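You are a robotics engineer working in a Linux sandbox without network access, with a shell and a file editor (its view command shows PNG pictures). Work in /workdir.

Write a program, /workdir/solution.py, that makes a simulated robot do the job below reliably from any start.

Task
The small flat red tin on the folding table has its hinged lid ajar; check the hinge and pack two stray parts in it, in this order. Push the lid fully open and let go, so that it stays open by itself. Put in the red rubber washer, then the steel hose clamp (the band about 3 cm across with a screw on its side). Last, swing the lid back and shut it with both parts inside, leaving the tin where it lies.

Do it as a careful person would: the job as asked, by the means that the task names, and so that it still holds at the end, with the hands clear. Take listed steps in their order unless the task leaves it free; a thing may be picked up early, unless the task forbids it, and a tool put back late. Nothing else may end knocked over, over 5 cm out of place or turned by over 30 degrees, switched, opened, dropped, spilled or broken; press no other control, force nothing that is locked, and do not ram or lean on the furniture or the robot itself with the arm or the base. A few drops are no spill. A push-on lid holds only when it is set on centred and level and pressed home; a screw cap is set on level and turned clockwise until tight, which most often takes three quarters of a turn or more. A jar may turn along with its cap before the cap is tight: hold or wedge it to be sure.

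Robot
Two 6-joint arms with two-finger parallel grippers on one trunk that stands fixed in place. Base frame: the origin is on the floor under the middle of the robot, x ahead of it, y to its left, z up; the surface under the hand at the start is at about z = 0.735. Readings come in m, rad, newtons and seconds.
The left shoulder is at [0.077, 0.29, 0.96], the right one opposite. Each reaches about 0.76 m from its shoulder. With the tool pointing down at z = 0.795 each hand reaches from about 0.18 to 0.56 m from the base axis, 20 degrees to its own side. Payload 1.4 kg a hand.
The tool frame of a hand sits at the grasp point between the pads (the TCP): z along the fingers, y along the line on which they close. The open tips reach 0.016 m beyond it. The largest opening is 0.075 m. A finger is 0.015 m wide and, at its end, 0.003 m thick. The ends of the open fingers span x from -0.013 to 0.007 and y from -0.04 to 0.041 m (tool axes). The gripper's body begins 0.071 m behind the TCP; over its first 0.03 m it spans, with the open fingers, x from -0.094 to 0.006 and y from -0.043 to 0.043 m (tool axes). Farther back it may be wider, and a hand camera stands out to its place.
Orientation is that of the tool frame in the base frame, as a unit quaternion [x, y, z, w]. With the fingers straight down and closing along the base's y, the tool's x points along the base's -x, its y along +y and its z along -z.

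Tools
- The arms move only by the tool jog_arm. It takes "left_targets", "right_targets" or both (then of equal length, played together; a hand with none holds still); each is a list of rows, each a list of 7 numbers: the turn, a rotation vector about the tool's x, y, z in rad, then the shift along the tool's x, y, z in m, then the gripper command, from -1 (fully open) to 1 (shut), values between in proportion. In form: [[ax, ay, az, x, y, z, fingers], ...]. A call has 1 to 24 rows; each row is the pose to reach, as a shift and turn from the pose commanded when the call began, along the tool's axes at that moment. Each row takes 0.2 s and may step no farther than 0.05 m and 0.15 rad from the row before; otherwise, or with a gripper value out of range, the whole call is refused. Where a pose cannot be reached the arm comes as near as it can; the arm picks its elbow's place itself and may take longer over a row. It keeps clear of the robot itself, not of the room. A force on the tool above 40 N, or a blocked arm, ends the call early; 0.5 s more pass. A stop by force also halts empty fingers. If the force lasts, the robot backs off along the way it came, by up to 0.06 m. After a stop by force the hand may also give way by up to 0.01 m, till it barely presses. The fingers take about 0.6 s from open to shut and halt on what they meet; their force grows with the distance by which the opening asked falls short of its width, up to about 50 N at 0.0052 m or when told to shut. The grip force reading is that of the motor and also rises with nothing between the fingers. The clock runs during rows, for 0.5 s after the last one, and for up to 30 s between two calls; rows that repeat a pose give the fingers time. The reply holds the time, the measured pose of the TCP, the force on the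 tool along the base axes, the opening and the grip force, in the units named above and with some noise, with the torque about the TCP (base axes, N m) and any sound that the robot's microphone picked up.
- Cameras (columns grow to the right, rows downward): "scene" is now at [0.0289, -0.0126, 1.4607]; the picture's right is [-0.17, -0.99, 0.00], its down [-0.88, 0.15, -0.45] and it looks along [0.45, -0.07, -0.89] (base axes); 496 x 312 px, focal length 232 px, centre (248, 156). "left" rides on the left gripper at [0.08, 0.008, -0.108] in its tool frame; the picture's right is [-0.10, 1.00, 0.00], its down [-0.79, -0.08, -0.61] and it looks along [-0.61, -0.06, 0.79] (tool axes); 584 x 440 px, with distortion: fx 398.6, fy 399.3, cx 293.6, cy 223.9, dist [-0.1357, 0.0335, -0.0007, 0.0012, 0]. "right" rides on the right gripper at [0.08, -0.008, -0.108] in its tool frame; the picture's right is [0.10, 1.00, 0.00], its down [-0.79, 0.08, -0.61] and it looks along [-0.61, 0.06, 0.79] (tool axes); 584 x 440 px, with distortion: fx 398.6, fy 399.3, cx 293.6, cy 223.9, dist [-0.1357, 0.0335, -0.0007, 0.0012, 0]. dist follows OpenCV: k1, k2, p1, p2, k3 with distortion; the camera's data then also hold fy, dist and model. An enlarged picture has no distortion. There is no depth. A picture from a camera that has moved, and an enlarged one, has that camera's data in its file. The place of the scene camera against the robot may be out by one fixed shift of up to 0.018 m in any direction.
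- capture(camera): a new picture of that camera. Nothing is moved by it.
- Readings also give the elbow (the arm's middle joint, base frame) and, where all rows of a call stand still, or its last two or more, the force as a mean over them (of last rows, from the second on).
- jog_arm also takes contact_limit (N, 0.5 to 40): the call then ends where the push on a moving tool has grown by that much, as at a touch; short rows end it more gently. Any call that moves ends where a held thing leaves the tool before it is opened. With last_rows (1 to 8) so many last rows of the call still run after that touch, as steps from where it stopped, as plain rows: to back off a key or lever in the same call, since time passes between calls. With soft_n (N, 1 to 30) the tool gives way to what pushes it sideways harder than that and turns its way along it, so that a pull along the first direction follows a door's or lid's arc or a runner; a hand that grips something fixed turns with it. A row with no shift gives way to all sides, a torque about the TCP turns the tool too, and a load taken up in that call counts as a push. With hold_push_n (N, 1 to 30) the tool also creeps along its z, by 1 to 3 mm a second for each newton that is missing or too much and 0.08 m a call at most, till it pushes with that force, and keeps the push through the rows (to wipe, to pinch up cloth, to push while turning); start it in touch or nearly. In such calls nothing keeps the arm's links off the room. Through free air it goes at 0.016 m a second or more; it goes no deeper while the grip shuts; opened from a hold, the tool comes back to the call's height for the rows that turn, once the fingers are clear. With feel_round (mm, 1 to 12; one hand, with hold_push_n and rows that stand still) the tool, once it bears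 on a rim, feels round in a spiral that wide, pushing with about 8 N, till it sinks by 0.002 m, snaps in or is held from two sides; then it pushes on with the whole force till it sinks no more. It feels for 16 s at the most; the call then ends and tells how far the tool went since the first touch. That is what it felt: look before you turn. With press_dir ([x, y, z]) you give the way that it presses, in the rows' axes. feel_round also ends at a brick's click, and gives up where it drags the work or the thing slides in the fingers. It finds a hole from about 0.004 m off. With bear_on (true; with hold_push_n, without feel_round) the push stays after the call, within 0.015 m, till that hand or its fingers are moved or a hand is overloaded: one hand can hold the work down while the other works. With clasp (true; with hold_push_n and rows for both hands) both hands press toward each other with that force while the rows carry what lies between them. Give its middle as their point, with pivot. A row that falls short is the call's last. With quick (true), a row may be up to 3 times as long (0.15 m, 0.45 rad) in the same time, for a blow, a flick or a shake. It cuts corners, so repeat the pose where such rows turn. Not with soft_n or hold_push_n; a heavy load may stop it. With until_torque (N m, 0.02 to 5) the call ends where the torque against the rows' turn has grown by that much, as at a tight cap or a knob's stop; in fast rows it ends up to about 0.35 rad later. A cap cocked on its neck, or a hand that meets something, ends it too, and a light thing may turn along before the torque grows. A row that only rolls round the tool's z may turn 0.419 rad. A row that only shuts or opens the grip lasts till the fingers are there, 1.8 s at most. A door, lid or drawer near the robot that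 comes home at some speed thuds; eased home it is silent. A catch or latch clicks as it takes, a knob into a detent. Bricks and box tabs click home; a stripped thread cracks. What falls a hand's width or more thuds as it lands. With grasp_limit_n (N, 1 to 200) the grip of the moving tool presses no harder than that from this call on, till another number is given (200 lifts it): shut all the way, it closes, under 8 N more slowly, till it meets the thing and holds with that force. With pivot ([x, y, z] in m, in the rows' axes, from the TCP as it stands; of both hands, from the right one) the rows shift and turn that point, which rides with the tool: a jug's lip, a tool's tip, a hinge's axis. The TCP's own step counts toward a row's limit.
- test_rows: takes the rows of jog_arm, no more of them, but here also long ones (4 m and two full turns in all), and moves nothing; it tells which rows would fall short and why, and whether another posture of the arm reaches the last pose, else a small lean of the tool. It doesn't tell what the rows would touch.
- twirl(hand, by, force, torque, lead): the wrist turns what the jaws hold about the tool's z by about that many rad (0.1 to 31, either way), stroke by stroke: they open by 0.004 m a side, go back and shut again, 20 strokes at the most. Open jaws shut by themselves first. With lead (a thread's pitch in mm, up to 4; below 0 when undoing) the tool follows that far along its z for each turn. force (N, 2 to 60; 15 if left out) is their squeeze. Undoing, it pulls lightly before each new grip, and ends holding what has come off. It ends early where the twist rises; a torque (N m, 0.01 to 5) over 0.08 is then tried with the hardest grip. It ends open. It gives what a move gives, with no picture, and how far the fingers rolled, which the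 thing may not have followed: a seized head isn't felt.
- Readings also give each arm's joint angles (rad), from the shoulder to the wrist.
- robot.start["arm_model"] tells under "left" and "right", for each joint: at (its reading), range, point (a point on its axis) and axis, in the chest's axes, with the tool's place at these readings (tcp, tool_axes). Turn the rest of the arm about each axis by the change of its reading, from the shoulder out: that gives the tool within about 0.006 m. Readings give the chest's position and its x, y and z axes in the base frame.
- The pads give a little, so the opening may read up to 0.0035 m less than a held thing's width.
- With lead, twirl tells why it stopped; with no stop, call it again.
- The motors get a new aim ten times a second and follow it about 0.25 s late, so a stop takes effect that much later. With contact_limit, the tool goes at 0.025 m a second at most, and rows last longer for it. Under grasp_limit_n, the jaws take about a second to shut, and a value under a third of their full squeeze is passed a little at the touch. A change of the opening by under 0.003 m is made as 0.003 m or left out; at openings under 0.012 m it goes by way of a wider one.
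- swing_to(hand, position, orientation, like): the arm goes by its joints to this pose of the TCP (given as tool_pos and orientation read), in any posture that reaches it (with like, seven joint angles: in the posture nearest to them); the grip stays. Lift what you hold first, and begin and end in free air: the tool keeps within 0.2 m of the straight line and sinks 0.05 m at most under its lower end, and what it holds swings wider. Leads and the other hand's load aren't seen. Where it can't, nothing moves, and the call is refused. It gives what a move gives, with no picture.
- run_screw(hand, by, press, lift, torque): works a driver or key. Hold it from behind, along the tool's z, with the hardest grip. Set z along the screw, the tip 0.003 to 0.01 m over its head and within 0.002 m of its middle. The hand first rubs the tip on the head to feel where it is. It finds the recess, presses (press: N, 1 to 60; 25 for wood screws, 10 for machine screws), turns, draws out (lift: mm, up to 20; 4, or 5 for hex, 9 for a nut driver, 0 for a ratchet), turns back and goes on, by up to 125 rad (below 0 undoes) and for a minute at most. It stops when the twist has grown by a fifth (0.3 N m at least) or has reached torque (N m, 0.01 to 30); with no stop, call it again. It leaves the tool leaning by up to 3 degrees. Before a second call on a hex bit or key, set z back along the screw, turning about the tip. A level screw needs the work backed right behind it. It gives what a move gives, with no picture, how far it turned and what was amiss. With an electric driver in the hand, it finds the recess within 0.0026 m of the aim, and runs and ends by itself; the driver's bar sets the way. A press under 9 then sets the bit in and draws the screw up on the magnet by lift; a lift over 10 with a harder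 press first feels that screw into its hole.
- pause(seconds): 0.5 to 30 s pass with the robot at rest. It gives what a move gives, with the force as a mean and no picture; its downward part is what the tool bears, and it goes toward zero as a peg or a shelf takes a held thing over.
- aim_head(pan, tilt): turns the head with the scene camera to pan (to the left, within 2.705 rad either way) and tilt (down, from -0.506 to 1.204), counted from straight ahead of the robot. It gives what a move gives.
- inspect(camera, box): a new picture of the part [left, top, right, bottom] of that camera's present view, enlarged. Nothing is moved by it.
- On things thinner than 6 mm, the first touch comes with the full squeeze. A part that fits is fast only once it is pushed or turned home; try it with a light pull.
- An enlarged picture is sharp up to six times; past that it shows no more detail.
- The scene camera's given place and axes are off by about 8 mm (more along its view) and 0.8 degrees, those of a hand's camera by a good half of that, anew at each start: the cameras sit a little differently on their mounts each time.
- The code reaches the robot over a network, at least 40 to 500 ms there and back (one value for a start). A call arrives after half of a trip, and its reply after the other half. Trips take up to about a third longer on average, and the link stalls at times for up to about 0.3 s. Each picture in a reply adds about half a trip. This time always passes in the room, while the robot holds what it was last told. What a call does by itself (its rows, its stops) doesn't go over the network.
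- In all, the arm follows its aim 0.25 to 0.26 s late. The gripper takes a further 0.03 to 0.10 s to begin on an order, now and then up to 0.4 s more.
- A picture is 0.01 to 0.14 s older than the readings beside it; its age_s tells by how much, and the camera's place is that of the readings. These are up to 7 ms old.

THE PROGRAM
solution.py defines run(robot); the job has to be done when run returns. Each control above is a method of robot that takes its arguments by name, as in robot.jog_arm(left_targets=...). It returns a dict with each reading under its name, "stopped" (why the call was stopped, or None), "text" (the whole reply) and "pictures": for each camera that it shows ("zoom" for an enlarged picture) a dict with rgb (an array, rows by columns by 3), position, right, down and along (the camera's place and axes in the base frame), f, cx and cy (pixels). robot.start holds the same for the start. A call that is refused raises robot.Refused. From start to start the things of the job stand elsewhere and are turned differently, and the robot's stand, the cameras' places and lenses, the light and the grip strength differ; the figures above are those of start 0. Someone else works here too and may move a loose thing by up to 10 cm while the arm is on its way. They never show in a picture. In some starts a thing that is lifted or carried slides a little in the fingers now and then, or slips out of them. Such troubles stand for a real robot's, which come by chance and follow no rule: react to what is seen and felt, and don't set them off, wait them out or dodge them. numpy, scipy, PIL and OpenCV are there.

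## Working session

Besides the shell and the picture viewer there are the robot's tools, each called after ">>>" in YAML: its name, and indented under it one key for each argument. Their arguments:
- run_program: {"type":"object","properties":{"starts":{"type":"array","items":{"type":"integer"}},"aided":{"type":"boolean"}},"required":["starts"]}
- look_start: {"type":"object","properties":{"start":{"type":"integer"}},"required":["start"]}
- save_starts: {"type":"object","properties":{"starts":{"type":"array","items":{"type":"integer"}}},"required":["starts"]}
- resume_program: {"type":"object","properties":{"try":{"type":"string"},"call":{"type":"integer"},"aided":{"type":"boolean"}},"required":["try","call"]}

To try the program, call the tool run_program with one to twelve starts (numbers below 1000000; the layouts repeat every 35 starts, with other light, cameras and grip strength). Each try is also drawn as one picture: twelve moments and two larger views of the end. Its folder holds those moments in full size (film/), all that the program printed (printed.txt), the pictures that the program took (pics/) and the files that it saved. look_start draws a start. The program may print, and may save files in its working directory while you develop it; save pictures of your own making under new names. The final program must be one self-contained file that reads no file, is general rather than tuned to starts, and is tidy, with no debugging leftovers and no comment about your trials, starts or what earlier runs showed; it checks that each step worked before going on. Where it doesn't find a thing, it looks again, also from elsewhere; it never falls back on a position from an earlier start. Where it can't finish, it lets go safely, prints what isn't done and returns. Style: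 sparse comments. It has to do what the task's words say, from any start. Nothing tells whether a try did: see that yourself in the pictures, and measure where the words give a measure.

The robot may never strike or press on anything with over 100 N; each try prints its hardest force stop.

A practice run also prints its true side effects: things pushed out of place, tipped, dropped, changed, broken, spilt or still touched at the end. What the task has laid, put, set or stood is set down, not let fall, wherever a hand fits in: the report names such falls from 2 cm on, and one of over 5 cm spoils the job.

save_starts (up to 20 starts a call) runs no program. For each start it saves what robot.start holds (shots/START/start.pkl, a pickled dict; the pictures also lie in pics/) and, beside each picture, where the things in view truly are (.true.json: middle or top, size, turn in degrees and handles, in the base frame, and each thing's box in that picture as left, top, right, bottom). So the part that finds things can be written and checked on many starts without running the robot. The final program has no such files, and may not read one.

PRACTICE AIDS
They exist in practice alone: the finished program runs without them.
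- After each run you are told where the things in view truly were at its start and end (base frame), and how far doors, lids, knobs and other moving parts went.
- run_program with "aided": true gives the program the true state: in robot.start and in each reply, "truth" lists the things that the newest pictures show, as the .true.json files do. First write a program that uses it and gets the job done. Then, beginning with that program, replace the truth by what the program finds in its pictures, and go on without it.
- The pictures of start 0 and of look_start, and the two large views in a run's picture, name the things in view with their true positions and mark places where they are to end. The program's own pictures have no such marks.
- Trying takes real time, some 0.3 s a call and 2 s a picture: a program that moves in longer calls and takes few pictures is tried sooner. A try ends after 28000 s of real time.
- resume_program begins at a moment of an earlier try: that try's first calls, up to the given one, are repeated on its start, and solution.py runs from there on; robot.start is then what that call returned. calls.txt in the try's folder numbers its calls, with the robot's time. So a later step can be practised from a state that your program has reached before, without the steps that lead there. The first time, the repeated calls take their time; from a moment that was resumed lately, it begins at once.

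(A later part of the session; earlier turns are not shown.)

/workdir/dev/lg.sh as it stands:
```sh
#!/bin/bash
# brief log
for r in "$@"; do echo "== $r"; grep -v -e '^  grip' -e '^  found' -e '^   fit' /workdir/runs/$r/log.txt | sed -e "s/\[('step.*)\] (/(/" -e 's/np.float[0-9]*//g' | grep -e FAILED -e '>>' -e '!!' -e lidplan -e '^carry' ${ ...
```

>>> run_program:
  starts: [161,162,163,164,165,166,167,168,169,170,171,172]
  aided: true

```text
start 161: the program ran to its end; ended at 372 s after 170 calls; force stops 0; side effects: none; picture: runs/033_start161/film.png
truly, at the start (base frame, m): red tin lid middle [0.386, -0.005, 0.781], turned to 44.7 degrees (shut 0.0, open 130.0); new washer middle [0.289, -0.021, 0.738], turned 118.0 degrees; hose clamp tin middle [0.385, 0.007, 0.744], turned -178.0 degrees; hose clamp middle [0.43, 0.173, 0.739], turned -48.0 degrees; flapper chain middle [0.465, 0.088, 0.738], turned -90.0 degrees; rubber eraser block middle [0.365, -0.166, 0.747], turned -10.0 degrees; rubber stopper middle [0.363, -0.199, 0.746], turned 0.0 degrees; bagged supply tube middle [0.546, 0.259, 0.745], turned -2.0 degrees; square key middle [0.386, -0.184, 0.742], turned -101.0 degrees; toilet flapper middle [0.538, 0.09, 0.754], turned -23.0 degrees; dark nut middle [0.398, -0.183, 0.741], turned 0.0 degrees; steel coupler middle [0.402, -0.202, 0.744], turned 0.0 degrees; brass slug middle [0.414, -0.185, 0.741], turned 0.0 degrees; flux brush middle [0.427, -0.145, 0.741], turned 3.0 degrees; carpenter pencil middle [0.429, -0.175, 0.741], turned -18.0 degrees; rubber washer middle [0.43, -0.2, 0.74], turned 0.0 degrees
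truly, at the end (base frame, m): red tin lid middle [0.385, 0.007, 0.755], turned to -0.0 degrees (shut 0.0, open 130.0); new washer middle [0.36, 0.004, 0.742], turned 104.0 degrees; hose clamp tin middle [0.385, 0.007, 0.744], turned -178.0 degrees; hose clamp middle [0.405, 0.011, 0.743], turned -97.0 degrees; left tool box latch middle [0.307, -0.485, 0.924], turned to 84.0 degrees (shut 0.0, open 100.0); screw packet middle [0.419, -0.454, 0.825], turned 4.0 degrees; parts dish middle [0.422, -0.465, 0.83], turned 1.0 degrees; cotter pin middle [0.439, -0.48, 0.822], turned 13.0 degrees; green cap middle [0.374, -0.319, 0.744], turned 0.0 degrees; bright nut middle [0.362, -0.339, 0.741], turned 0.0 degrees; bagged brass nuts middle [0.428, -0.522, 0.825], turned 1.0 degrees; pocket screwdriver middle [0.433, -0.307, 0.744], turned -4.0 degrees; rubber stopper middle [0.363, -0.199, 0.746], turned 0.0 degrees; steel spacer middle [0.447, -0.325, 0.741], turned 0.0 degrees; steel ferrule middle [0.445, -0.296, 0.742], turned 0.0 degrees; rivet sachet middle [0.537, -0.475, 0.845], turned -98.0 degrees
truly, parts that move: red tin lid turns from 0 (shut) to 130 (open) degrees: 44.7 at the start, -0 to 130 on the way, -0 at the end; left tool box latch turns from 0 (shut) to 100 (open) degrees: 84 at the start, 84 to 84 on the way, 84 at the end; large roller wheel turns from 0 (shut) to 360 (open) degrees: 0.7 at the start, 0.7 to 0.7 on the way, 0.7 at the end
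Done: both parts are in the tin and its lid is shut.
t 371 cpu 58 calls 171

start 162: the program ran to its end; ended at 322 s after 164 calls; force stops 0; side effects: none; picture: runs/033_start162/film.png
truly, at the start (base frame, m): red tin lid middle [0.401, -0.047, 0.781], turned to 44.7 degrees (shut 0.0, open 130.0); new washer middle [0.375, 0.164, 0.738], turned -54.0 degrees; hose clamp tin middle [0.403, -0.035, 0.744], turned 170.0 degrees; hose clamp middle [0.367, 0.052, 0.739], turned 161.0 degrees; flapper chain middle [0.465, 0.088, 0.738], turned -90.0 degrees; toilet flapper middle [0.538, 0.09, 0.754], turned -23.0 degrees; bagged supply tube middle [0.546, 0.259, 0.745], turned -2.0 degrees; rubber eraser block middle [0.365, -0.166, 0.747], turned -10.0 degrees; rubber stopper middle [0.363, -0.199, 0.746], turned 0.0 degrees; square key middle [0.386, -0.184, 0.742], turned -101.0 degrees; dark nut middle [0.398, -0.183, 0.741], turned 0.0 degrees; large roller wheel middle [0.553, 0.044, 0.747], turned to 0.7 degrees (shut 0.0, open 360.0); steel coupler middle [0.402, -0.202, 0.744], turned 0.0 degrees; brass slug middle [0.414, -0.185, 0.741], turned 0.0 degrees; flux brush middle [0.427, -0.145, 0.741], turned 3.0 degrees; carpenter pencil middle [0.429, -0.175, 0.741], turned -18.0 degrees
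truly, at the end (base frame, m): red tin lid middle [0.403, -0.036, 0.755], turned to -0.0 degrees (shut 0.0, open 130.0); new washer middle [0.381, -0.026, 0.742], turned -75.0 degrees; hose clamp tin middle [0.403, -0.036, 0.744], turned 171.0 degrees; hose clamp middle [0.427, -0.036, 0.743], turned 105.0 degrees; left tool box latch middle [0.307, -0.485, 0.924], turned to 84.0 degrees (shut 0.0, open 100.0); screw packet middle [0.419, -0.454, 0.825], turned 4.0 degrees; parts dish middle [0.422, -0.465, 0.83], turned 1.0 degrees; cotter pin middle [0.439, -0.48, 0.822], turned 13.0 degrees; green cap middle [0.374, -0.319, 0.744], turned 0.0 degrees; bagged brass nuts middle [0.428, -0.522, 0.825], turned 1.0 degrees; pocket screwdriver middle [0.433, -0.307, 0.744], turned -4.0 degrees; rubber stopper middle [0.363, -0.199, 0.746], turned 0.0 degrees; steel spacer middle [0.447, -0.325, 0.741], turned 0.0 degrees; steel ferrule middle [0.445, -0.296, 0.742], turned 0.0 degrees; steel coupler middle [0.402, -0.202, 0.744], turned 0.0 degrees; rivet sachet middle [0.537, -0.475, 0.845], turned -98.0 degrees
truly, parts that move: red tin lid turns from 0 (shut) to 130 (open) degrees: 44.7 at the start, -0 to 130 on the way, -0 at the end; large roller wheel turns from 0 (shut) to 360 (open) degrees: 0.7 at the start, 0.7 to 0.7 on the way, 0.7 at the end; left tool box latch turns from 0 (shut) to 100 (open) degrees: 84 at the start, 84 to 84 on the way, 84 at the end
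Done: both parts are in the tin and its lid is shut.
t 321 cpu 59 calls 165

start 163: the program ran to its end; ended at 335 s after 176 calls; force stops 0; side effects: none; picture: runs/033_start163/film.png
truly, at the start (base frame, m): red tin lid middle [0.415, -0.082, 0.781], turned to 44.7 degrees (shut 0.0, open 130.0); new washer middle [0.311, 0.122, 0.738], turned 8.0 degrees; hose clamp tin middle [0.411, -0.071, 0.744], turned -158.0 degrees; hose clamp middle [0.406, 0.045, 0.739], turned 161.0 degrees; rubber eraser block middle [0.415, -0.216, 0.747], turned -10.0 degrees; rubber stopper middle [0.413, -0.249, 0.746], turned 0.0 degrees; square key middle [0.436, -0.234, 0.742], turned -101.0 degrees; dark nut middle [0.448, -0.233, 0.741], turned 0.0 degrees; steel coupler middle [0.452, -0.252, 0.744], turned 0.0 degrees; brass slug middle [0.464, -0.235, 0.741], turned 0.0 degrees; flux brush middle [0.477, -0.195, 0.741], turned 3.0 degrees; carpenter pencil middle [0.479, -0.225, 0.741], turned -18.0 degrees; rubber washer middle [0.48, -0.25, 0.74], turned 0.0 degrees; large socket middle [0.499, -0.251, 0.748], turned 0.0 degrees; flapper chain middle [0.515, 0.038, 0.738], turned -90.0 degrees; green cap middle [0.424, -0.369, 0.744], turned 0.0 degrees
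truly, at the end (base frame, m): red tin lid middle [0.411, -0.071, 0.755], turned to -0.0 degrees (shut 0.0, open 130.0); hose clamp tin middle [0.411, -0.071, 0.744], turned -157.0 degrees; hose clamp middle [0.383, -0.068, 0.743], turned 113.0 degrees; left tool box latch middle [0.357, -0.535, 0.924], turned to 84.0 degrees (shut 0.0, open 100.0); green cap middle [0.424, -0.369, 0.744], turned 0.0 degrees; rubber stopper middle [0.413, -0.249, 0.746], turned 0.0 degrees; parts dish middle [0.472, -0.515, 0.83], turned 1.0 degrees; rubber eraser block middle [0.415, -0.216, 0.747], turned -10.0 degrees; pocket screwdriver middle [0.483, -0.357, 0.744], turned -4.0 degrees; steel coupler middle [0.452, -0.252, 0.744], turned 0.0 degrees; square key middle [0.436, -0.234, 0.742], turned -101.0 degrees; dark nut middle [0.448, -0.233, 0.741], turned 0.0 degrees; brass slug middle [0.464, -0.235, 0.741], turned 0.0 degrees; rubber washer middle [0.48, -0.25, 0.74], turned 0.0 degrees; steel spacer middle [0.497, -0.375, 0.741], turned 0.0 degrees; large socket middle [0.499, -0.251, 0.748], turned 0.0 degrees
truly, parts that move: red tin lid turns from 0 (shut) to 130 (open) degrees: 44.7 at the start, -0 to 130 on the way, -0 at the end; large roller wheel turns from 0 (shut) to 360 (open) degrees: 0.7 at the start, 0.7 to 0.7 on the way, 0.7 at the end; left tool box latch turns from 0 (shut) to 100 (open) degrees: 84 at the start, 84 to 84 on the way, 84 at the end
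Done: both parts are in the tin and its lid is shut.
t 334 cpu 62 calls 177

start 164: the program ran to its end; ended at 404 s after 166 calls; force stops 0; side effects: none; picture: runs/033_start164/film.png
truly, at the start (base frame, m): red tin lid middle [0.376, -0.022, 0.781], turned to 45.0 degrees (shut 0.0, open 130.0); new washer middle [0.29, 0.217, 0.738], turned 129.0 degrees; hose clamp tin middle [0.375, -0.034, 0.744], turned -5.0 degrees; hose clamp middle [0.452, 0.222, 0.739], turned 3.0 degrees; rubber eraser block middle [0.365, -0.116, 0.747], turned -10.0 degrees; rubber stopper middle [0.363, -0.149, 0.746], turned 0.0 degrees; square key middle [0.386, -0.134, 0.742], turned -101.0 degrees; dark nut middle [0.398, -0.133, 0.741], turned 0.0 degrees; steel coupler middle [0.402, -0.152, 0.744], turned 0.0 degrees; brass slug middle [0.414, -0.135, 0.741], turned 0.0 degrees; carpenter pencil middle [0.429, -0.125, 0.741], turned -18.0 degrees; flux brush middle [0.427, -0.095, 0.741], turned 3.0 degrees; rubber washer middle [0.43, -0.15, 0.74], turned 0.0 degrees; large socket middle [0.449, -0.151, 0.748], turned 0.0 degrees; green cap middle [0.374, -0.269, 0.744], turned 0.0 degrees; pocket screwdriver middle [0.433, -0.257, 0.744], turned -4.0 degrees
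truly, at the end (base frame, m): red tin lid middle [0.377, -0.032, 0.755], turned to -0.0 degrees (shut 0.0, open 130.0); hose clamp tin middle [0.377, -0.032, 0.744], turned -4.0 degrees; left tool box latch middle [0.307, -0.434, 0.924], turned to 84.0 degrees (shut 0.0, open 100.0); screw packet middle [0.419, -0.404, 0.825], turned 4.0 degrees; parts dish middle [0.422, -0.415, 0.83], turned 1.0 degrees; cotter pin middle [0.439, -0.43, 0.822], turned 13.0 degrees; bagged brass nuts middle [0.428, -0.472, 0.825], turned 1.0 degrees; torch tip box middle [0.423, -0.407, 0.778], turned 0.0 degrees; green cap middle [0.374, -0.269, 0.744], turned 0.0 degrees; bagged slip washers middle [0.422, -0.531, 0.826], turned 6.0 degrees; rivet sachet middle [0.537, -0.425, 0.845], turned -98.0 degrees; putty tub lid middle [0.538, -0.421, 0.841], turned 0.0 degrees; pocket screwdriver middle [0.433, -0.257, 0.744], turned -4.0 degrees; sealant can cap middle [0.53, -0.526, 0.908], turned 0.0 degrees; fittings box middle [0.42, -0.5, 0.775], turned 0.0 degrees; steel spacer middle [0.447, -0.275, 0.741], turned 0.0 degrees
truly, parts that move: red tin lid turns from 0 (shut) to 130 (open) degrees: 45 at the start, -0 to 130 on the way, -0 at the end; left tool box latch turns from 0 (shut) to 100 (open) degrees: 84 at the start, 84 to 84 on the way, 84 at the end; large roller wheel turns from 0 (shut) to 360 (open) degrees: 0.7 at the start, 0.7 to 0.7 on the way, 0.7 at the end
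Done: both parts are in the tin and its lid is shut.
t 402 cpu 98 calls 167

start 165: the program ran to its end; ended at 330 s after 158 calls; force stops 0; side effects: none; picture: runs/033_start165/film.png
truly, at the start (base frame, m): red tin lid middle [0.393, -0.037, 0.781], turned to 44.7 degrees (shut 0.0, open 130.0); new washer middle [0.399, 0.099, 0.738], turned 94.0 degrees; hose clamp tin middle [0.397, -0.026, 0.744], turned 158.0 degrees; hose clamp middle [0.499, -0.028, 0.739], turned 113.0 degrees; rubber eraser block middle [0.415, -0.166, 0.747], turned -10.0 degrees; rubber stopper middle [0.413, -0.199, 0.746], turned 0.0 degrees; square key middle [0.436, -0.184, 0.742], turned -101.0 degrees; dark nut middle [0.448, -0.183, 0.741], turned 0.0 degrees; steel coupler middle [0.452, -0.202, 0.744], turned 0.0 degrees; brass slug middle [0.464, -0.185, 0.741], turned 0.0 degrees; flux brush middle [0.477, -0.145, 0.741], turned 3.0 degrees; carpenter pencil middle [0.479, -0.175, 0.741], turned -18.0 degrees; rubber washer middle [0.48, -0.2, 0.74], turned 0.0 degrees; large socket middle [0.499, -0.201, 0.748], turned 0.0 degrees; green cap middle [0.424, -0.319, 0.744], turned 0.0 degrees; pocket screwdriver middle [0.483, -0.307, 0.744], turned -4.0 degrees
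truly, at the end (base frame, m): red tin lid middle [0.397, -0.028, 0.755], turned to -0.0 degrees (shut 0.0, open 130.0); new washer middle [0.375, -0.021, 0.742], turned 75.0 degrees; hose clamp tin middle [0.397, -0.028, 0.744], turned 158.0 degrees; hose clamp middle [0.417, -0.035, 0.743], turned 94.0 degrees; left tool box latch middle [0.357, -0.485, 0.924], turned to 84.0 degrees (shut 0.0, open 100.0); parts dish middle [0.472, -0.465, 0.83], turned 1.0 degrees; green cap middle [0.424, -0.319, 0.744], turned 0.0 degrees; bagged brass nuts middle [0.478, -0.522, 0.825], turned 1.0 degrees; pocket screwdriver middle [0.483, -0.307, 0.744], turned -4.0 degrees; rubber stopper middle [0.413, -0.199, 0.746], turned 0.0 degrees; steel spacer middle [0.497, -0.325, 0.741], turned 0.0 degrees; steel ferrule middle [0.495, -0.296, 0.742], turned 0.0 degrees; steel coupler middle [0.452, -0.202, 0.744], turned 0.0 degrees; rubber eraser block middle [0.415, -0.166, 0.747], turned -10.0 degrees; square key middle [0.436, -0.184, 0.742], turned -101.0 degrees; dark nut middle [0.448, -0.183, 0.741], turned 0.0 degrees
truly, parts that move: red tin lid turns from 0 (shut) to 130 (open) degrees: 44.7 at the start, -0 to 130 on the way, -0 at the end; left tool box latch turns from 0 (shut) to 100 (open) degrees: 84 at the start, 84 to 84 on the way, 84 at the end; large roller wheel turns from 0 (shut) to 360 (open) degrees: 0.7 at the start, 0.7 to 0.7 on the way, 0.7 at the end
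Done: both parts are in the tin and its lid is shut.
t 330 cpu 58 calls 159

start 166: the program ran to its end; ended at 360 s after 176 calls; force stops 0; side effects: none; picture: runs/033_start166/film.png
truly, at the start (base frame, m): red tin lid middle [0.376, -0.123, 0.781], turned to 45.0 degrees (shut 0.0, open 130.0); new washer middle [0.355, 0.113, 0.738], turned -166.0 degrees; hose clamp tin middle [0.375, -0.134, 0.744], turned -5.0 degrees; hose clamp middle [0.295, -0.002, 0.739], turned 109.0 degrees; rubber stopper middle [0.363, -0.249, 0.746], turned 0.0 degrees; steel coupler middle [0.402, -0.252, 0.744], turned 0.0 degrees; green cap middle [0.374, -0.369, 0.744], turned 0.0 degrees; pocket screwdriver middle [0.433, -0.357, 0.744], turned -4.0 degrees; large socket middle [0.449, -0.251, 0.748], turned 0.0 degrees; steel ferrule middle [0.445, -0.346, 0.742], turned 0.0 degrees; square key middle [0.386, -0.234, 0.742], turned -101.0 degrees; rubber eraser block middle [0.365, -0.216, 0.747], turned -10.0 degrees; dark nut middle [0.398, -0.233, 0.741], turned 0.0 degrees; rubber washer middle [0.43, -0.25, 0.74], turned 0.0 degrees; brass slug middle [0.414, -0.235, 0.741], turned 0.0 degrees; bright nut middle [0.362, -0.389, 0.741], turned 0.0 degrees
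truly, at the end (base frame, m): red tin lid middle [0.377, -0.133, 0.755], turned to -0.0 degrees (shut 0.0, open 130.0); hose clamp tin middle [0.377, -0.133, 0.744], turned -5.0 degrees; left tool box latch middle [0.307, -0.535, 0.924], turned to 84.0 degrees (shut 0.0, open 100.0); screw packet middle [0.419, -0.504, 0.825], turned 4.0 degrees; green cap middle [0.374, -0.369, 0.744], turned 0.0 degrees; parts dish middle [0.422, -0.515, 0.83], turned 1.0 degrees; rubber stopper middle [0.363, -0.249, 0.746], turned 0.0 degrees; pocket screwdriver middle [0.433, -0.357, 0.744], turned -4.0 degrees; steel coupler middle [0.402, -0.252, 0.744], turned 0.0 degrees; rubber eraser block middle [0.365, -0.216, 0.747], turned -10.0 degrees; cotter pin middle [0.439, -0.53, 0.822], turned 13.0 degrees; square key middle [0.386, -0.234, 0.742], turned -101.0 degrees; steel ferrule middle [0.445, -0.346, 0.742], turned 0.0 degrees; dark nut middle [0.398, -0.233, 0.741], turned 0.0 degrees; steel spacer middle [0.447, -0.375, 0.741], turned 0.0 degrees; brass slug middle [0.414, -0.235, 0.741], turned 0.0 degrees
truly, parts that move: red tin lid turns from 0 (shut) to 130 (open) degrees: 45 at the start, -0 to 130 on the way, -0 at the end; large roller wheel turns from 0 (shut) to 360 (open) degrees: 0.7 at the start, 0.7 to 0.7 on the way, 0.7 at the end; left tool box latch turns from 0 (shut) to 100 (open) degrees: 84 at the start, 84 to 84 on the way, 84 at the end
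Done: both parts are in the tin and its lid is shut.
t 359 cpu 101 calls 177

start 167: the program ran to its end; ended at 554 s after 267 calls; force stops 0; side effects: none; picture: runs/033_start167/film.png
truly, at the start (base frame, m): red tin lid middle [0.421, -0.011, 0.781], turned to 44.7 degrees (shut 0.0, open 130.0); new washer middle [0.472, 0.152, 0.738], turned 155.0 degrees; hose clamp tin middle [0.415, -0.021, 0.744], turned -31.0 degrees; rubber eraser block middle [0.465, -0.166, 0.747], turned -10.0 degrees; rubber stopper middle [0.463, -0.199, 0.746], turned 0.0 degrees; square key middle [0.486, -0.184, 0.742], turned -101.0 degrees; dark nut middle [0.498, -0.183, 0.741], turned 0.0 degrees; steel coupler middle [0.502, -0.202, 0.744], turned 0.0 degrees; brass slug middle [0.514, -0.185, 0.741], turned 0.0 degrees; carpenter pencil middle [0.529, -0.175, 0.741], turned -18.0 degrees; flux brush middle [0.527, -0.145, 0.741], turned 3.0 degrees; rubber washer middle [0.53, -0.2, 0.74], turned 0.0 degrees; green cap middle [0.474, -0.319, 0.744], turned 0.0 degrees; large socket middle [0.549, -0.201, 0.748], turned 0.0 degrees; pocket screwdriver middle [0.533, -0.307, 0.744], turned -4.0 degrees; left tool box latch middle [0.407, -0.485, 0.924], turned to 84.0 degrees (shut 0.0, open 100.0)
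truly, at the end (base frame, m): red tin lid middle [0.415, -0.018, 0.755], turned to -0.0 degrees (shut 0.0, open 130.0); hose clamp tin middle [0.415, -0.018, 0.744], turned -32.0 degrees; left tool box latch middle [0.407, -0.485, 0.924], turned to 84.0 degrees (shut 0.0, open 100.0); parts dish middle [0.522, -0.465, 0.83], turned 1.0 degrees; green cap middle [0.474, -0.319, 0.744], turned 0.0 degrees; rubber stopper middle [0.463, -0.199, 0.746], turned 0.0 degrees; pocket screwdriver middle [0.533, -0.307, 0.744], turned -4.0 degrees; rubber eraser block middle [0.465, -0.166, 0.747], turned -10.0 degrees; steel coupler middle [0.502, -0.202, 0.744], turned 0.0 degrees; square key middle [0.486, -0.184, 0.742], turned -101.0 degrees; steel ferrule middle [0.545, -0.296, 0.742], turned 0.0 degrees; dark nut middle [0.498, -0.183, 0.741], turned 0.0 degrees; brass slug middle [0.514, -0.185, 0.741], turned 0.0 degrees; rubber washer middle [0.53, -0.2, 0.74], turned 0.0 degrees; large socket middle [0.549, -0.201, 0.748], turned 0.0 degrees; carpenter pencil middle [0.529, -0.175, 0.741], turned -18.0 degrees
truly, parts that move: red tin lid turns from 0 (shut) to 130 (open) degrees: 44.7 at the start, -0 to 130 on the way, -0 at the end; left tool box latch turns from 0 (shut) to 100 (open) degrees: 84 at the start, 84 to 84 on the way, 84 at the end; large roller wheel turns from 0 (shut) to 360 (open) degrees: 0.7 at the start, 0.7 to 0.7 on the way, 0.7 at the end
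Backing off: the washer is not where it was
Done: both parts are in the tin and its lid is shut.
t 554 cpu 120 calls 268

start 168: the program ran to its end; ended at 651 s after 310 calls; force stops 0; side effects: none; picture: runs/033_start168/film.png
truly, at the start (base frame, m): red tin lid middle [0.374, 0.038, 0.781], turned to 44.7 degrees (shut 0.0, open 130.0); hose clamp tin middle [0.362, 0.038, 0.744], turned -90.0 degrees; hose clamp middle [0.327, 0.145, 0.739], turned 91.0 degrees; rubber eraser block middle [0.415, -0.166, 0.747], turned -10.0 degrees; square key middle [0.436, -0.184, 0.742], turned -101.0 degrees; flapper chain middle [0.515, 0.088, 0.738], turned -90.0 degrees; dark nut middle [0.448, -0.183, 0.741], turned 0.0 degrees; brass slug middle [0.464, -0.185, 0.741], turned 0.0 degrees; carpenter pencil middle [0.479, -0.175, 0.741], turned -18.0 degrees; bagged supply tube middle [0.596, 0.259, 0.745], turned -2.0 degrees; toilet flapper middle [0.588, 0.09, 0.754], turned -23.0 degrees; green cap middle [0.424, -0.319, 0.744], turned 0.0 degrees; pocket screwdriver middle [0.483, -0.307, 0.744], turned -4.0 degrees; large roller wheel middle [0.603, 0.044, 0.747], turned to 0.7 degrees (shut 0.0, open 360.0); steel ferrule middle [0.495, -0.296, 0.742], turned 0.0 degrees; amber screwdriver middle [0.549, -0.154, 0.751], turned -179.0 degrees
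truly, at the end (base frame, m): red tin lid middle [0.365, 0.036, 0.755], turned to -0.0 degrees (shut 0.0, open 130.0); new washer middle [0.368, 0.059, 0.742], turned -19.0 degrees; hose clamp tin middle [0.365, 0.036, 0.744], turned -88.0 degrees; hose clamp middle [0.369, 0.014, 0.743], turned 54.0 degrees; left tool box latch middle [0.357, -0.485, 0.924], turned to 84.0 degrees (shut 0.0, open 100.0); parts dish middle [0.472, -0.465, 0.83], turned 1.0 degrees; green cap middle [0.424, -0.319, 0.744], turned 0.0 degrees; cotter pin middle [0.489, -0.48, 0.822], turned 13.0 degrees; pocket screwdriver middle [0.483, -0.307, 0.744], turned -4.0 degrees; bagged brass nuts middle [0.478, -0.522, 0.825], turned 1.0 degrees; rubber stopper middle [0.413, -0.199, 0.746], turned 0.0 degrees; rubber eraser block middle [0.415, -0.166, 0.747], turned -10.0 degrees; steel coupler middle [0.452, -0.202, 0.744], turned 0.0 degrees; steel ferrule middle [0.495, -0.296, 0.742], turned 0.0 degrees; steel spacer middle [0.497, -0.325, 0.741], turned 0.0 degrees; square key middle [0.436, -0.184, 0.742], turned -101.0 degrees
truly, parts that move: red tin lid turns from 0 (shut) to 130 (open) degrees: 44.7 at the start, -0 to 130 on the way, -0 at the end; large roller wheel turns from 0 (shut) to 360 (open) degrees: 0.7 at the start, 0.7 to 0.7 on the way, 0.7 at the end; left tool box latch turns from 0 (shut) to 100 (open) degrees: 84 at the start, 84 to 84 on the way, 84 at the end
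Backing off: the washer is not where it was
Done: both parts are in the tin and its lid is shut.
t 651 cpu 138 calls 311

start 169: the program ran to its end; ended at 341 s after 171 calls; force stops 0; side effects: none; picture: runs/033_start169/film.png
truly, at the start (base frame, m): red tin lid middle [0.409, -0.054, 0.781], turned to 44.7 degrees (shut 0.0, open 130.0); new washer middle [0.44, 0.112, 0.738], turned 79.0 degrees; hose clamp tin middle [0.41, -0.066, 0.744], turned 5.0 degrees; hose clamp middle [0.525, -0.051, 0.739], turned 152.0 degrees; rubber eraser block middle [0.415, -0.216, 0.747], turned -10.0 degrees; rubber stopper middle [0.413, -0.249, 0.746], turned 0.0 degrees; square key middle [0.436, -0.234, 0.742], turned -101.0 degrees; dark nut middle [0.448, -0.233, 0.741], turned 0.0 degrees; steel coupler middle [0.452, -0.252, 0.744], turned 0.0 degrees; brass slug middle [0.464, -0.235, 0.741], turned 0.0 degrees; flux brush middle [0.477, -0.195, 0.741], turned 3.0 degrees; carpenter pencil middle [0.479, -0.225, 0.741], turned -18.0 degrees; rubber washer middle [0.48, -0.25, 0.74], turned 0.0 degrees; large socket middle [0.499, -0.251, 0.748], turned 0.0 degrees; green cap middle [0.424, -0.369, 0.744], turned 0.0 degrees; flapper chain middle [0.515, 0.038, 0.738], turned -90.0 degrees
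truly, at the end (base frame, m): red tin lid middle [0.41, -0.065, 0.755], turned to -0.0 degrees (shut 0.0, open 130.0); hose clamp tin middle [0.41, -0.065, 0.744], turned 5.0 degrees; left tool box latch middle [0.357, -0.535, 0.924], turned to 84.0 degrees (shut 0.0, open 100.0); green cap middle [0.424, -0.369, 0.744], turned 0.0 degrees; rubber stopper middle [0.413, -0.249, 0.746], turned 0.0 degrees; parts dish middle [0.472, -0.515, 0.83], turned 1.0 degrees; rubber eraser block middle [0.415, -0.216, 0.747], turned -10.0 degrees; pocket screwdriver middle [0.483, -0.357, 0.744], turned -4.0 degrees; steel coupler middle [0.452, -0.252, 0.744], turned 0.0 degrees; square key middle [0.436, -0.234, 0.742], turned -101.0 degrees; dark nut middle [0.448, -0.233, 0.741], turned 0.0 degrees; brass slug middle [0.464, -0.235, 0.741], turned 0.0 degrees; steel ferrule middle [0.495, -0.346, 0.742], turned 0.0 degrees; steel spacer middle [0.497, -0.375, 0.741], turned 0.0 degrees; rubber washer middle [0.48, -0.25, 0.74], turned 0.0 degrees; large socket middle [0.499, -0.251, 0.748], turned 0.0 degrees
truly, parts that move: red tin lid turns from 0 (shut) to 130 (open) degrees: 44.7 at the start, -0 to 130 on the way, -0 at the end; large roller wheel turns from 0 (shut) to 360 (open) degrees: 0.7 at the start, 0.7 to 0.7 on the way, 0.7 at the end; left tool box latch turns from 0 (shut) to 100 (open) degrees: 84 at the start, 84 to 84 on the way, 84 at the end
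Done: both parts are in the tin and its lid is shut.
t 340 cpu 57 calls 172

start 170: the program ran to its end; ended at 334 s after 168 calls; force stops 0; side effects: none; picture: runs/033_start170/film.png
truly, at the start (base frame, m): red tin lid middle [0.416, -0.016, 0.781], turned to 44.7 degrees (shut 0.0, open 130.0); new washer middle [0.365, 0.208, 0.738], turned 40.0 degrees; hose clamp tin middle [0.426, -0.022, 0.744], turned 58.0 degrees; hose clamp middle [0.548, 0.172, 0.739], turned -170.0 degrees; left tool box latch middle [0.407, -0.485, 0.924], turned to 84.0 degrees (shut 0.0, open 100.0); parts dish middle [0.522, -0.465, 0.83], turned 1.0 degrees; bagged brass nuts middle [0.528, -0.522, 0.825], turned 1.0 degrees; bagged slip washers middle [0.522, -0.581, 0.826], turned 6.0 degrees; flapper chain middle [0.565, 0.088, 0.738], turned -90.0 degrees; green cap middle [0.474, -0.319, 0.744], turned 0.0 degrees; fittings box middle [0.52, -0.55, 0.775], turned 0.0 degrees; pocket screwdriver middle [0.533, -0.307, 0.744], turned -4.0 degrees; toilet flapper middle [0.638, 0.09, 0.754], turned -23.0 degrees; bagged supply tube middle [0.646, 0.259, 0.745], turned -2.0 degrees; steel spacer middle [0.547, -0.325, 0.741], turned 0.0 degrees; sealant can cap middle [0.63, -0.577, 0.908], turned 0.0 degrees
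truly, at the end (base frame, m): red tin lid middle [0.425, -0.022, 0.755], turned to -0.0 degrees (shut 0.0, open 130.0); new washer middle [0.439, -0.002, 0.742], turned 17.0 degrees; hose clamp tin middle [0.425, -0.022, 0.744], turned 58.0 degrees; left tool box latch middle [0.407, -0.485, 0.924], turned to 84.0 degrees (shut 0.0, open 100.0); parts dish middle [0.522, -0.465, 0.83], turned 1.0 degrees; green cap middle [0.474, -0.319, 0.744], turned 0.0 degrees; rubber stopper middle [0.463, -0.199, 0.746], turned 0.0 degrees; pocket screwdriver middle [0.533, -0.307, 0.744], turned -4.0 degrees; rubber eraser block middle [0.465, -0.166, 0.747], turned -10.0 degrees; steel coupler middle [0.502, -0.202, 0.744], turned 0.0 degrees; square key middle [0.486, -0.184, 0.742], turned -101.0 degrees; steel ferrule middle [0.545, -0.296, 0.742], turned 0.0 degrees; dark nut middle [0.498, -0.183, 0.741], turned 0.0 degrees; brass slug middle [0.514, -0.185, 0.741], turned 0.0 degrees; rubber washer middle [0.53, -0.2, 0.74], turned 0.0 degrees; large socket middle [0.549, -0.201, 0.748], turned 0.0 degrees
truly, parts that move: red tin lid turns from 0 (shut) to 130 (open) degrees: 44.7 at the start, -0 to 130 on the way, -0 at the end; left tool box latch turns from 0 (shut) to 100 (open) degrees: 84 at the start, 84 to 84 on the way, 84 at the end; large roller wheel turns from 0 (shut) to 360 (open) degrees: 0.7 at the start, 0.7 to 0.7 on the way, 0.7 at the end
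Done: both parts are in the tin and its lid is shut.
t 333 cpu 57 calls 169

start 171: the program ran to its end; ended at 332 s after 155 calls; force stops 0; side effects: none; picture: runs/033_start171/film.png
truly, at the start (base frame, m): red tin lid middle [0.415, 0.015, 0.781], turned to 44.7 degrees (shut 0.0, open 130.0); new washer middle [0.478, 0.236, 0.738], turned -77.0 degrees; hose clamp tin middle [0.423, 0.024, 0.744], turned 138.0 degrees; hose clamp middle [0.433, 0.23, 0.739], turned -42.0 degrees; rubber eraser block middle [0.465, -0.116, 0.747], turned -10.0 degrees; rubber stopper middle [0.463, -0.149, 0.746], turned 0.0 degrees; square key middle [0.486, -0.134, 0.742], turned -101.0 degrees; dark nut middle [0.498, -0.133, 0.741], turned 0.0 degrees; steel coupler middle [0.502, -0.152, 0.744], turned 0.0 degrees; brass slug middle [0.514, -0.135, 0.741], turned 0.0 degrees; flux brush middle [0.527, -0.095, 0.741], turned 3.0 degrees; carpenter pencil middle [0.529, -0.125, 0.741], turned -18.0 degrees; rubber washer middle [0.53, -0.15, 0.74], turned 0.0 degrees; flapper chain middle [0.565, 0.138, 0.738], turned -90.0 degrees; large socket middle [0.549, -0.151, 0.748], turned 0.0 degrees; pocket screwdriver middle [0.533, -0.257, 0.744], turned -4.0 degrees
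truly, at the end (base frame, m): red tin lid middle [0.411, 0.022, 0.755], turned to -0.0 degrees (shut 0.0, open 130.0); hose clamp tin middle [0.411, 0.022, 0.744], turned 127.0 degrees; left tool box latch middle [0.407, -0.435, 0.924], turned to 84.0 degrees (shut 0.0, open 100.0); parts dish middle [0.522, -0.415, 0.83], turned 1.0 degrees; bagged brass nuts middle [0.528, -0.472, 0.825], turned 1.0 degrees; green cap middle [0.474, -0.269, 0.744], turned 0.0 degrees; pocket screwdriver middle [0.533, -0.257, 0.744], turned -4.0 degrees; rubber stopper middle [0.463, -0.149, 0.746], turned 0.0 degrees; steel spacer middle [0.547, -0.275, 0.741], turned 0.0 degrees; steel ferrule middle [0.545, -0.246, 0.742], turned 0.0 degrees; rubber eraser block middle [0.465, -0.116, 0.747], turned -10.0 degrees; steel coupler middle [0.502, -0.152, 0.744], turned 0.0 degrees; putty tub lid middle [0.638, -0.421, 0.841], turned 0.0 degrees; square key middle [0.486, -0.134, 0.742], turned -101.0 degrees; sealant can cap middle [0.63, -0.527, 0.908], turned 0.0 degrees; dark nut middle [0.498, -0.133, 0.741], turned 0.0 degrees
truly, parts that move: red tin lid turns from 0 (shut) to 130 (open) degrees: 44.7 at the start, -0 to 129.3 on the way, -0 at the end; left tool box latch turns from 0 (shut) to 100 (open) degrees: 84 at the start, 84 to 84 on the way, 84 at the end; large roller wheel turns from 0 (shut) to 360 (open) degrees: 0.7 at the start, 0.7 to 0.7 on the way, 0.7 at the end; right tool box latch turns from 0 (shut) to 100 (open) degrees: 84 at the start, 84 to 84 on the way, 84 at the end
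Done: both parts are in the tin and its lid is shut.
t 331 cpu 57 calls 156

start 172: the program ran to its end; ended at 356 s after 179 calls; force stops 0; side effects: none; picture: runs/033_start172/film.png
truly, at the start (base frame, m): red tin lid middle [0.449, -0.017, 0.781], turned to 44.7 degrees (shut 0.0, open 130.0); new washer middle [0.423, 0.178, 0.738], turned -42.0 degrees; hose clamp tin middle [0.448, -0.005, 0.744], turned -176.0 degrees; hose clamp middle [0.419, 0.073, 0.739], turned -12.0 degrees; rubber eraser block middle [0.415, -0.116, 0.747], turned -10.0 degrees; rubber stopper middle [0.413, -0.149, 0.746], turned 0.0 degrees; square key middle [0.436, -0.134, 0.742], turned -101.0 degrees; dark nut middle [0.448, -0.133, 0.741], turned 0.0 degrees; steel coupler middle [0.452, -0.152, 0.744], turned 0.0 degrees; brass slug middle [0.464, -0.135, 0.741], turned 0.0 degrees; flux brush middle [0.477, -0.095, 0.741], turned 3.0 degrees; carpenter pencil middle [0.479, -0.125, 0.741], turned -18.0 degrees; rubber washer middle [0.48, -0.15, 0.74], turned 0.0 degrees; large socket middle [0.499, -0.151, 0.748], turned 0.0 degrees; flapper chain middle [0.515, 0.138, 0.738], turned -90.0 degrees; green cap middle [0.424, -0.269, 0.744], turned 0.0 degrees
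truly, at the end (base frame, m): red tin lid middle [0.448, -0.005, 0.755], turned to -0.0 degrees (shut 0.0, open 130.0); new washer middle [0.423, 0.0, 0.742], turned -63.0 degrees; hose clamp tin middle [0.448, -0.005, 0.744], turned -176.0 degrees; hose clamp middle [0.476, -0.008, 0.743], turned -41.0 degrees; left tool box latch middle [0.357, -0.435, 0.924], turned to 84.0 degrees (shut 0.0, open 100.0); screw packet middle [0.469, -0.404, 0.825], turned 4.0 degrees; parts dish middle [0.472, -0.415, 0.83], turned 1.0 degrees; bagged brass nuts middle [0.478, -0.472, 0.825], turned 1.0 degrees; green cap middle [0.423, -0.268, 0.744], turned 0.0 degrees; bagged slip washers middle [0.472, -0.531, 0.826], turned 6.0 degrees; pocket screwdriver middle [0.482, -0.256, 0.744], turned -4.0 degrees; fittings box middle [0.47, -0.5, 0.775], turned 0.0 degrees; rivet sachet middle [0.587, -0.425, 0.845], turned -98.0 degrees; steel spacer middle [0.497, -0.275, 0.741], turned 0.0 degrees; putty tub lid middle [0.588, -0.421, 0.841], turned 0.0 degrees; steel ferrule middle [0.495, -0.245, 0.742], turned 0.0 degrees
truly, parts that move: red tin lid turns from 0 (shut) to 130 (open) degrees: 44.7 at the start, -0 to 130 on the way, -0 at the end; left tool box latch turns from 0 (shut) to 100 (open) degrees: 84 at the start, 84 to 84 on the way, 84 at the end; large roller wheel turns from 0 (shut) to 360 (open) degrees: 0.7 at the start, 0.7 to 0.7 on the way, 0.7 at the end
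Done: both parts are in the tin and its lid is shut.
t 355 cpu 58 calls 180
```

```bash
cd /workdir/dev; ./lg.sh $(cd ../runs; ls -d 033_*) | grep -v -e lidplan -e '^carry' -e thud | cut -c1-170; for r in ../runs/033_*; do echo -n "$(basename $r) "; grep '^check' $r/log.txt | tail -1 | sed 's/.*TRUE//'; done; grep -v -e '^   fit' -e '^  found' ../runs/033_start171/log.txt | sed -e 's/np.float[0-9]*//g' | cut -c1-170 | sed -n 3,16p
```

```text
== 033_start161
== 033_start162
== 033_start163
== 033_start164
== 033_start165
== 033_start166
== 033_start167
FAILED 74 Failed('the washer is not where it was') (0.4140 -0.0200 yaw -31.9 lid 130.0) n [-54 117   3] t0 h [120  69   4] t0
== 033_start168
  >> tin moved [2.  0.  1.1] call 59 ['swing_lid', 'push_lid', 'follow', 'follow', 'jog']
FAILED 89 Failed('the washer is not where it was') (0.3630 0.0370 yaw -88.3 lid 130.0) n [ 29 104   3] t0 h [-109  -33    4] t0
== 033_start169
== 033_start170
== 033_start171
  >> tin moved [-4.  -1.  -3.6] call 48 ['settle', 'glide', 'follow', 'follow', 'jog']
  >> holder moved [0.3 1.3 0.1] call 48
  >> tin moved [-2.   0.  -1.2] call 49 ['settle', 'glide', 'follow', 'follow', 'jog']
  >> tin moved [-5.   0.  -5.3] call 50 ['swing_lid', 'push_lid', 'follow', 'follow', 'jog']
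  >> holder moved [ 0.7  1.  -0.5] call 50
== 033_start172
033_start161  (0.3850 0.0070 yaw -178.3 lid -0.0) n [25  2  7] t0 h [-20  -3   8] t0
033_start162  (0.4030 -0.0360 yaw 170.8 lid -0.0) n [23 -6  7] t0 h [-24  -4   8] t0
033_start163  (0.4110 -0.0710 yaw -157.0 lid -0.0) n [-24   4   7] t0 h [ 25 -14   8] t0
033_start164  (0.3770 -0.0320 yaw -4.0 lid -0.0) n [-22   4   7] t0 h [24 -2  8] t0
033_start165  (0.3970 -0.0280 yaw 158.3 lid -0.0) n [23  2  7] t0 h [-21  -1   8] t0
033_start166  (0.3770 -0.1330 yaw -4.6 lid -0.0) n [-24   4   7] t0 h [21  5  8] t0
033_start167  (0.4150 -0.0180 yaw -31.9 lid -0.0) n [-24   3   7] t0 h [23 -7  8] t0
033_start168  (0.3650 0.0360 yaw -88.3 lid -0.0) n [-23   4   7] t0 h [22  3  8] t0
033_start169  (0.4100 -0.0650 yaw 4.6 lid -0.0) n [-25   2   7] t0 h [26 -5  8] t0
033_start170  (0.4250 -0.0220 yaw 58.1 lid -0.0) n [24 -1  7] t0 h [-24   8   8] t0
033_start171  (0.4110 0.0220 yaw 127.3 lid -0.0) n [27  2  7] t0 h [-22  -6   8] t0
033_start172  (0.4480 -0.0050 yaw -176.0 lid -0.0) n [25 -7  7] t0 h [-28   5   8] t0
check t=62 call 31 (0.4159 0.0230 yaw 137.5 lid 45.0) TRUE (0.4230 0.0240 yaw 137.8 lid 44.7) n [ 102 -194    3] t0 h [ 131 -159    4] t0
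lidplan 45->130 c3.0 P r [-40   2] lean21@ 134 x@  68 H l [ 18 -36] lean38@  -5 x@  85
  grip left (0,) 0.0 43.1
  press left 4.5 [-0.8  1.8 -1.2] (0.4230 0.0240 yaw 137.8 lid 44.7) n [ 102 -194    3] t0 h [ 131 -159    4] t0
  grip right (0,) 0.0 42.8
  >> tin moved [-4.  -1.  -3.6] call 48 ['settle', 'glide', 'follow', 'follow', 'jog']
  >> holder moved [0.3 1.3 0.1] call 48
  >> tin moved [-2.   0.  -1.2] call 49 ['settle', 'glide', 'follow', 'follow', 'jog']
  >> tin moved [-5.   0.  -5.3] call 50 ['swing_lid', 'push_lid', 'follow', 'follow', 'jog']
  >> holder moved [ 0.7  1.  -0.5] call 50
check t=138 call 60 (0.4078 0.0222 yaw 127.1 lid 129.1) TRUE (0.4110 0.0230 yaw 126.9 lid 129.1) n [ 130 -181    3] t0 h [ 152 -142    4] t0
check t=138 call 61 (0.4054 0.0218 yaw 127.1 lid 129.1) TRUE (0.4110 0.0230 yaw 126.9 lid 129.1) n [ 130 -181    3] t0 h [ 152 -142    4] t0
carry washer c0.7 left z [ 0.  0. -1.] y [-0.64  0.77  0.  ] [-0.34  0.94  0.  ] to [24.  2.  4.]
  grip left (0.039,) 0.0391 0.0
```

```bash
cd /workdir/dev; for s in 167 168; do echo == $s; grep -e '^check' -e '^lidplan' -e '^carry' -e FAILED ../runs/033_start$s/log.txt | sed -e 's/np.float[0-9]*//g' -e "s/\[('step.*)\] (/(/" -e 's/(0[^)]*) TRUE//' | cut -c1-130 | uniq -f4; done
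```

```text
== 167
check t=33 call 18  (0.4150 -0.0210 yaw -31.5 lid 44.7) n [-42 177   3] t0 h [119  68   4] t0
lidplan 44->130 c2.1 P l [ 3 11] lean42@ 171 x@  80 H r [ 48 -33] lean30@ -43 x@-132
check t=138 call 63  (0.4140 -0.0200 yaw -31.9 lid 130.0) n [-42 177   3] t0 h [120  69   4] t0
carry washer c0.8 left z [ 0.06 -0.16 -0.98] y [0.94 0.34 0.  ] [ 1. -0.  0.] to [-24.   2.   4.]
FAILED 74 Failed('the washer is not where it was') (0.4140 -0.0200 yaw -31.9 lid 130.0) n [-54 117   3] t0 h [120  69   4] t0
check t=159 call 76  (0.4140 -0.0200 yaw -31.9 lid 130.0) n [-59  96   3] t0 h [120  69   4] t0
lidplan 129->55 c0.1 P l [-3  0] lean40@ 107 x@-145 H r [-16 -12] lean38@-100 x@  -3
check t=237 call 108  (0.4150 -0.0190 yaw -31.9 lid 52.4) n [-59  95   3] t0 h [119  67   4] t0
carry washer c1.1 left z [ 0.  0. -1.] y [0.5  0.87 0.  ] [0.34 0.94 0.  ] to [-60. 150.   0.]
check t=272 call 134  (0.4150 -0.0190 yaw -31.9 lid 52.4) n [-60 150   3] t0 h [119  67   4] t0
lidplan 52->130 c2.0 P l [  5 369] lean38@-172 x@  71 H r [ 50 -33] lean30@ -32 x@-121
check t=350 call 164  (0.4150 -0.0180 yaw -31.9 lid 130.0) n [-60 149   3] t0 h [120  67   4] t0
carry washer c1.0 left z [ 0.15 -0.09 -0.98] y [0.5  0.87 0.  ] [ 1. -0.  0.] to [-24.   2.   4.]
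check t=396 call 193  (0.4150 -0.0180 yaw -31.9 lid 130.0) n [-24   3   7] t0 h [120  67   4] t0
carry hose clamp c2.5 left z [ 0.25 -0.43 -0.87] y [0.87 0.5  0.  ] [ 0.98 -0.17  0.  ] to [24. -8.  4.]
check t=443 call 224  (0.4150 -0.0180 yaw -31.9 lid 130.0) n [-24   3   7] t0 h [23 -7  8] t0
lidplan 129->55 c0.2 P l [9 1] lean39@ 108 x@-118 H r [ -4 -15] lean39@-118 x@ 167
check t=521 call 250  (0.4150 -0.0180 yaw -31.9 lid 52.2) n [-24   3   7] t0 h [23 -7  8] t0
lidplan 52->0 c0.0 P l [0 0] lean31@ 123 x@ 165 H -
check t=554 call 266  (0.4150 -0.0180 yaw -31.9 lid -0.0) n [-24   3   7] t0 h [23 -7  8] t0
== 168
check t=35 call 18  (0.3620 0.0380 yaw -90.0 lid 44.7) n [-47 109   3] t0 h [-107  -35    4] t0
lidplan 44->130 c2.4 P r [ 5 95] lean37@ -41 x@   8 H l [-48 -33] lean44@-166 x@ -76
check t=142 call 67  (0.3630 0.0370 yaw -88.3 lid 130.0) n [-45 109   3] t0 h [-109  -33    4] t0
carry washer c5.7 left z [-0.12 -0.32 -0.94] y [-0.94  0.34  0.  ] [-0.98  0.17  0.  ] to [-24.  -8.   4.]
FAILED 89 Failed('the washer is not where it was') (0.3630 0.0370 yaw -88.3 lid 130.0) n [ 29 104   3] t0 h [-109  -33    4] t0
check t=186 call 91  (0.3630 0.0370 yaw -88.3 lid 130.0) n [ 29 104   3] t0 h [-109  -33    4] t0
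lidplan 129->55 c0.5 P l [-2  0] lean43@ 162 x@-103 H r [ 21 -17] lean37@ -52 x@  13
check t=310 call 143  (0.3640 0.0370 yaw -88.3 lid 53.2) n [ 29 103   3] t0 h [-109  -34    4] t0
carry washer c1.3 right z [ 0.17  0.3  -0.94] y [-0.87  0.5   0.  ] [-0.77  0.64  0.  ] to [ 30. 150.   0.]
check t=350 call 172  (0.3640 0.0370 yaw -88.3 lid 53.2) n [ 27 151   3] t0 h [-109  -34    4] t0
lidplan 53->130 c1.8 P r [ 28 289] lean35@ -10 x@-155 H l [-32 -20] lean46@-162 x@ 145
check t=435 call 204  (0.3650 0.0370 yaw -88.3 lid 129.3) n [ 27 150   3] t0 h [-109  -35    4] t0
carry washer c2.3 left z [ 0.12 -0.32 -0.94] y [0.94 0.34 0.  ] [0.34 0.94 0.  ] to [-24.   2.   4.]
check t=487 call 236  (0.3650 0.0370 yaw -88.3 lid 129.3) n [-22   4   7] t0 h [-109  -35    4] t0
carry hose clamp c1.5 left z [ 0.  0. -1.] y [ 1. -0.  0.] [ 0.77 -0.64  0.  ] to [24.  2.  4.]
check t=530 call 261  (0.3650 0.0370 yaw -88.3 lid 129.3) n [-22   4   7] t0 h [22  3  8] t0
lidplan 129->55 c0.5 P l [-15   0] lean42@ 153 x@  -6 H r [ -7 -17] lean37@ -53 x@  14
check t=618 call 295  (0.3660 0.0360 yaw -88.3 lid 58.9) n [-23   4   7] t0 h [22  3  8] t0
lidplan 58->0 c0.0 P r [0 0] lean23@ -72 x@ -33 H -
check t=651 call 309  (0.3650 0.0360 yaw -88.3 lid -0.0) n [-23   4   7] t0 h [22  3  8] t0
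```

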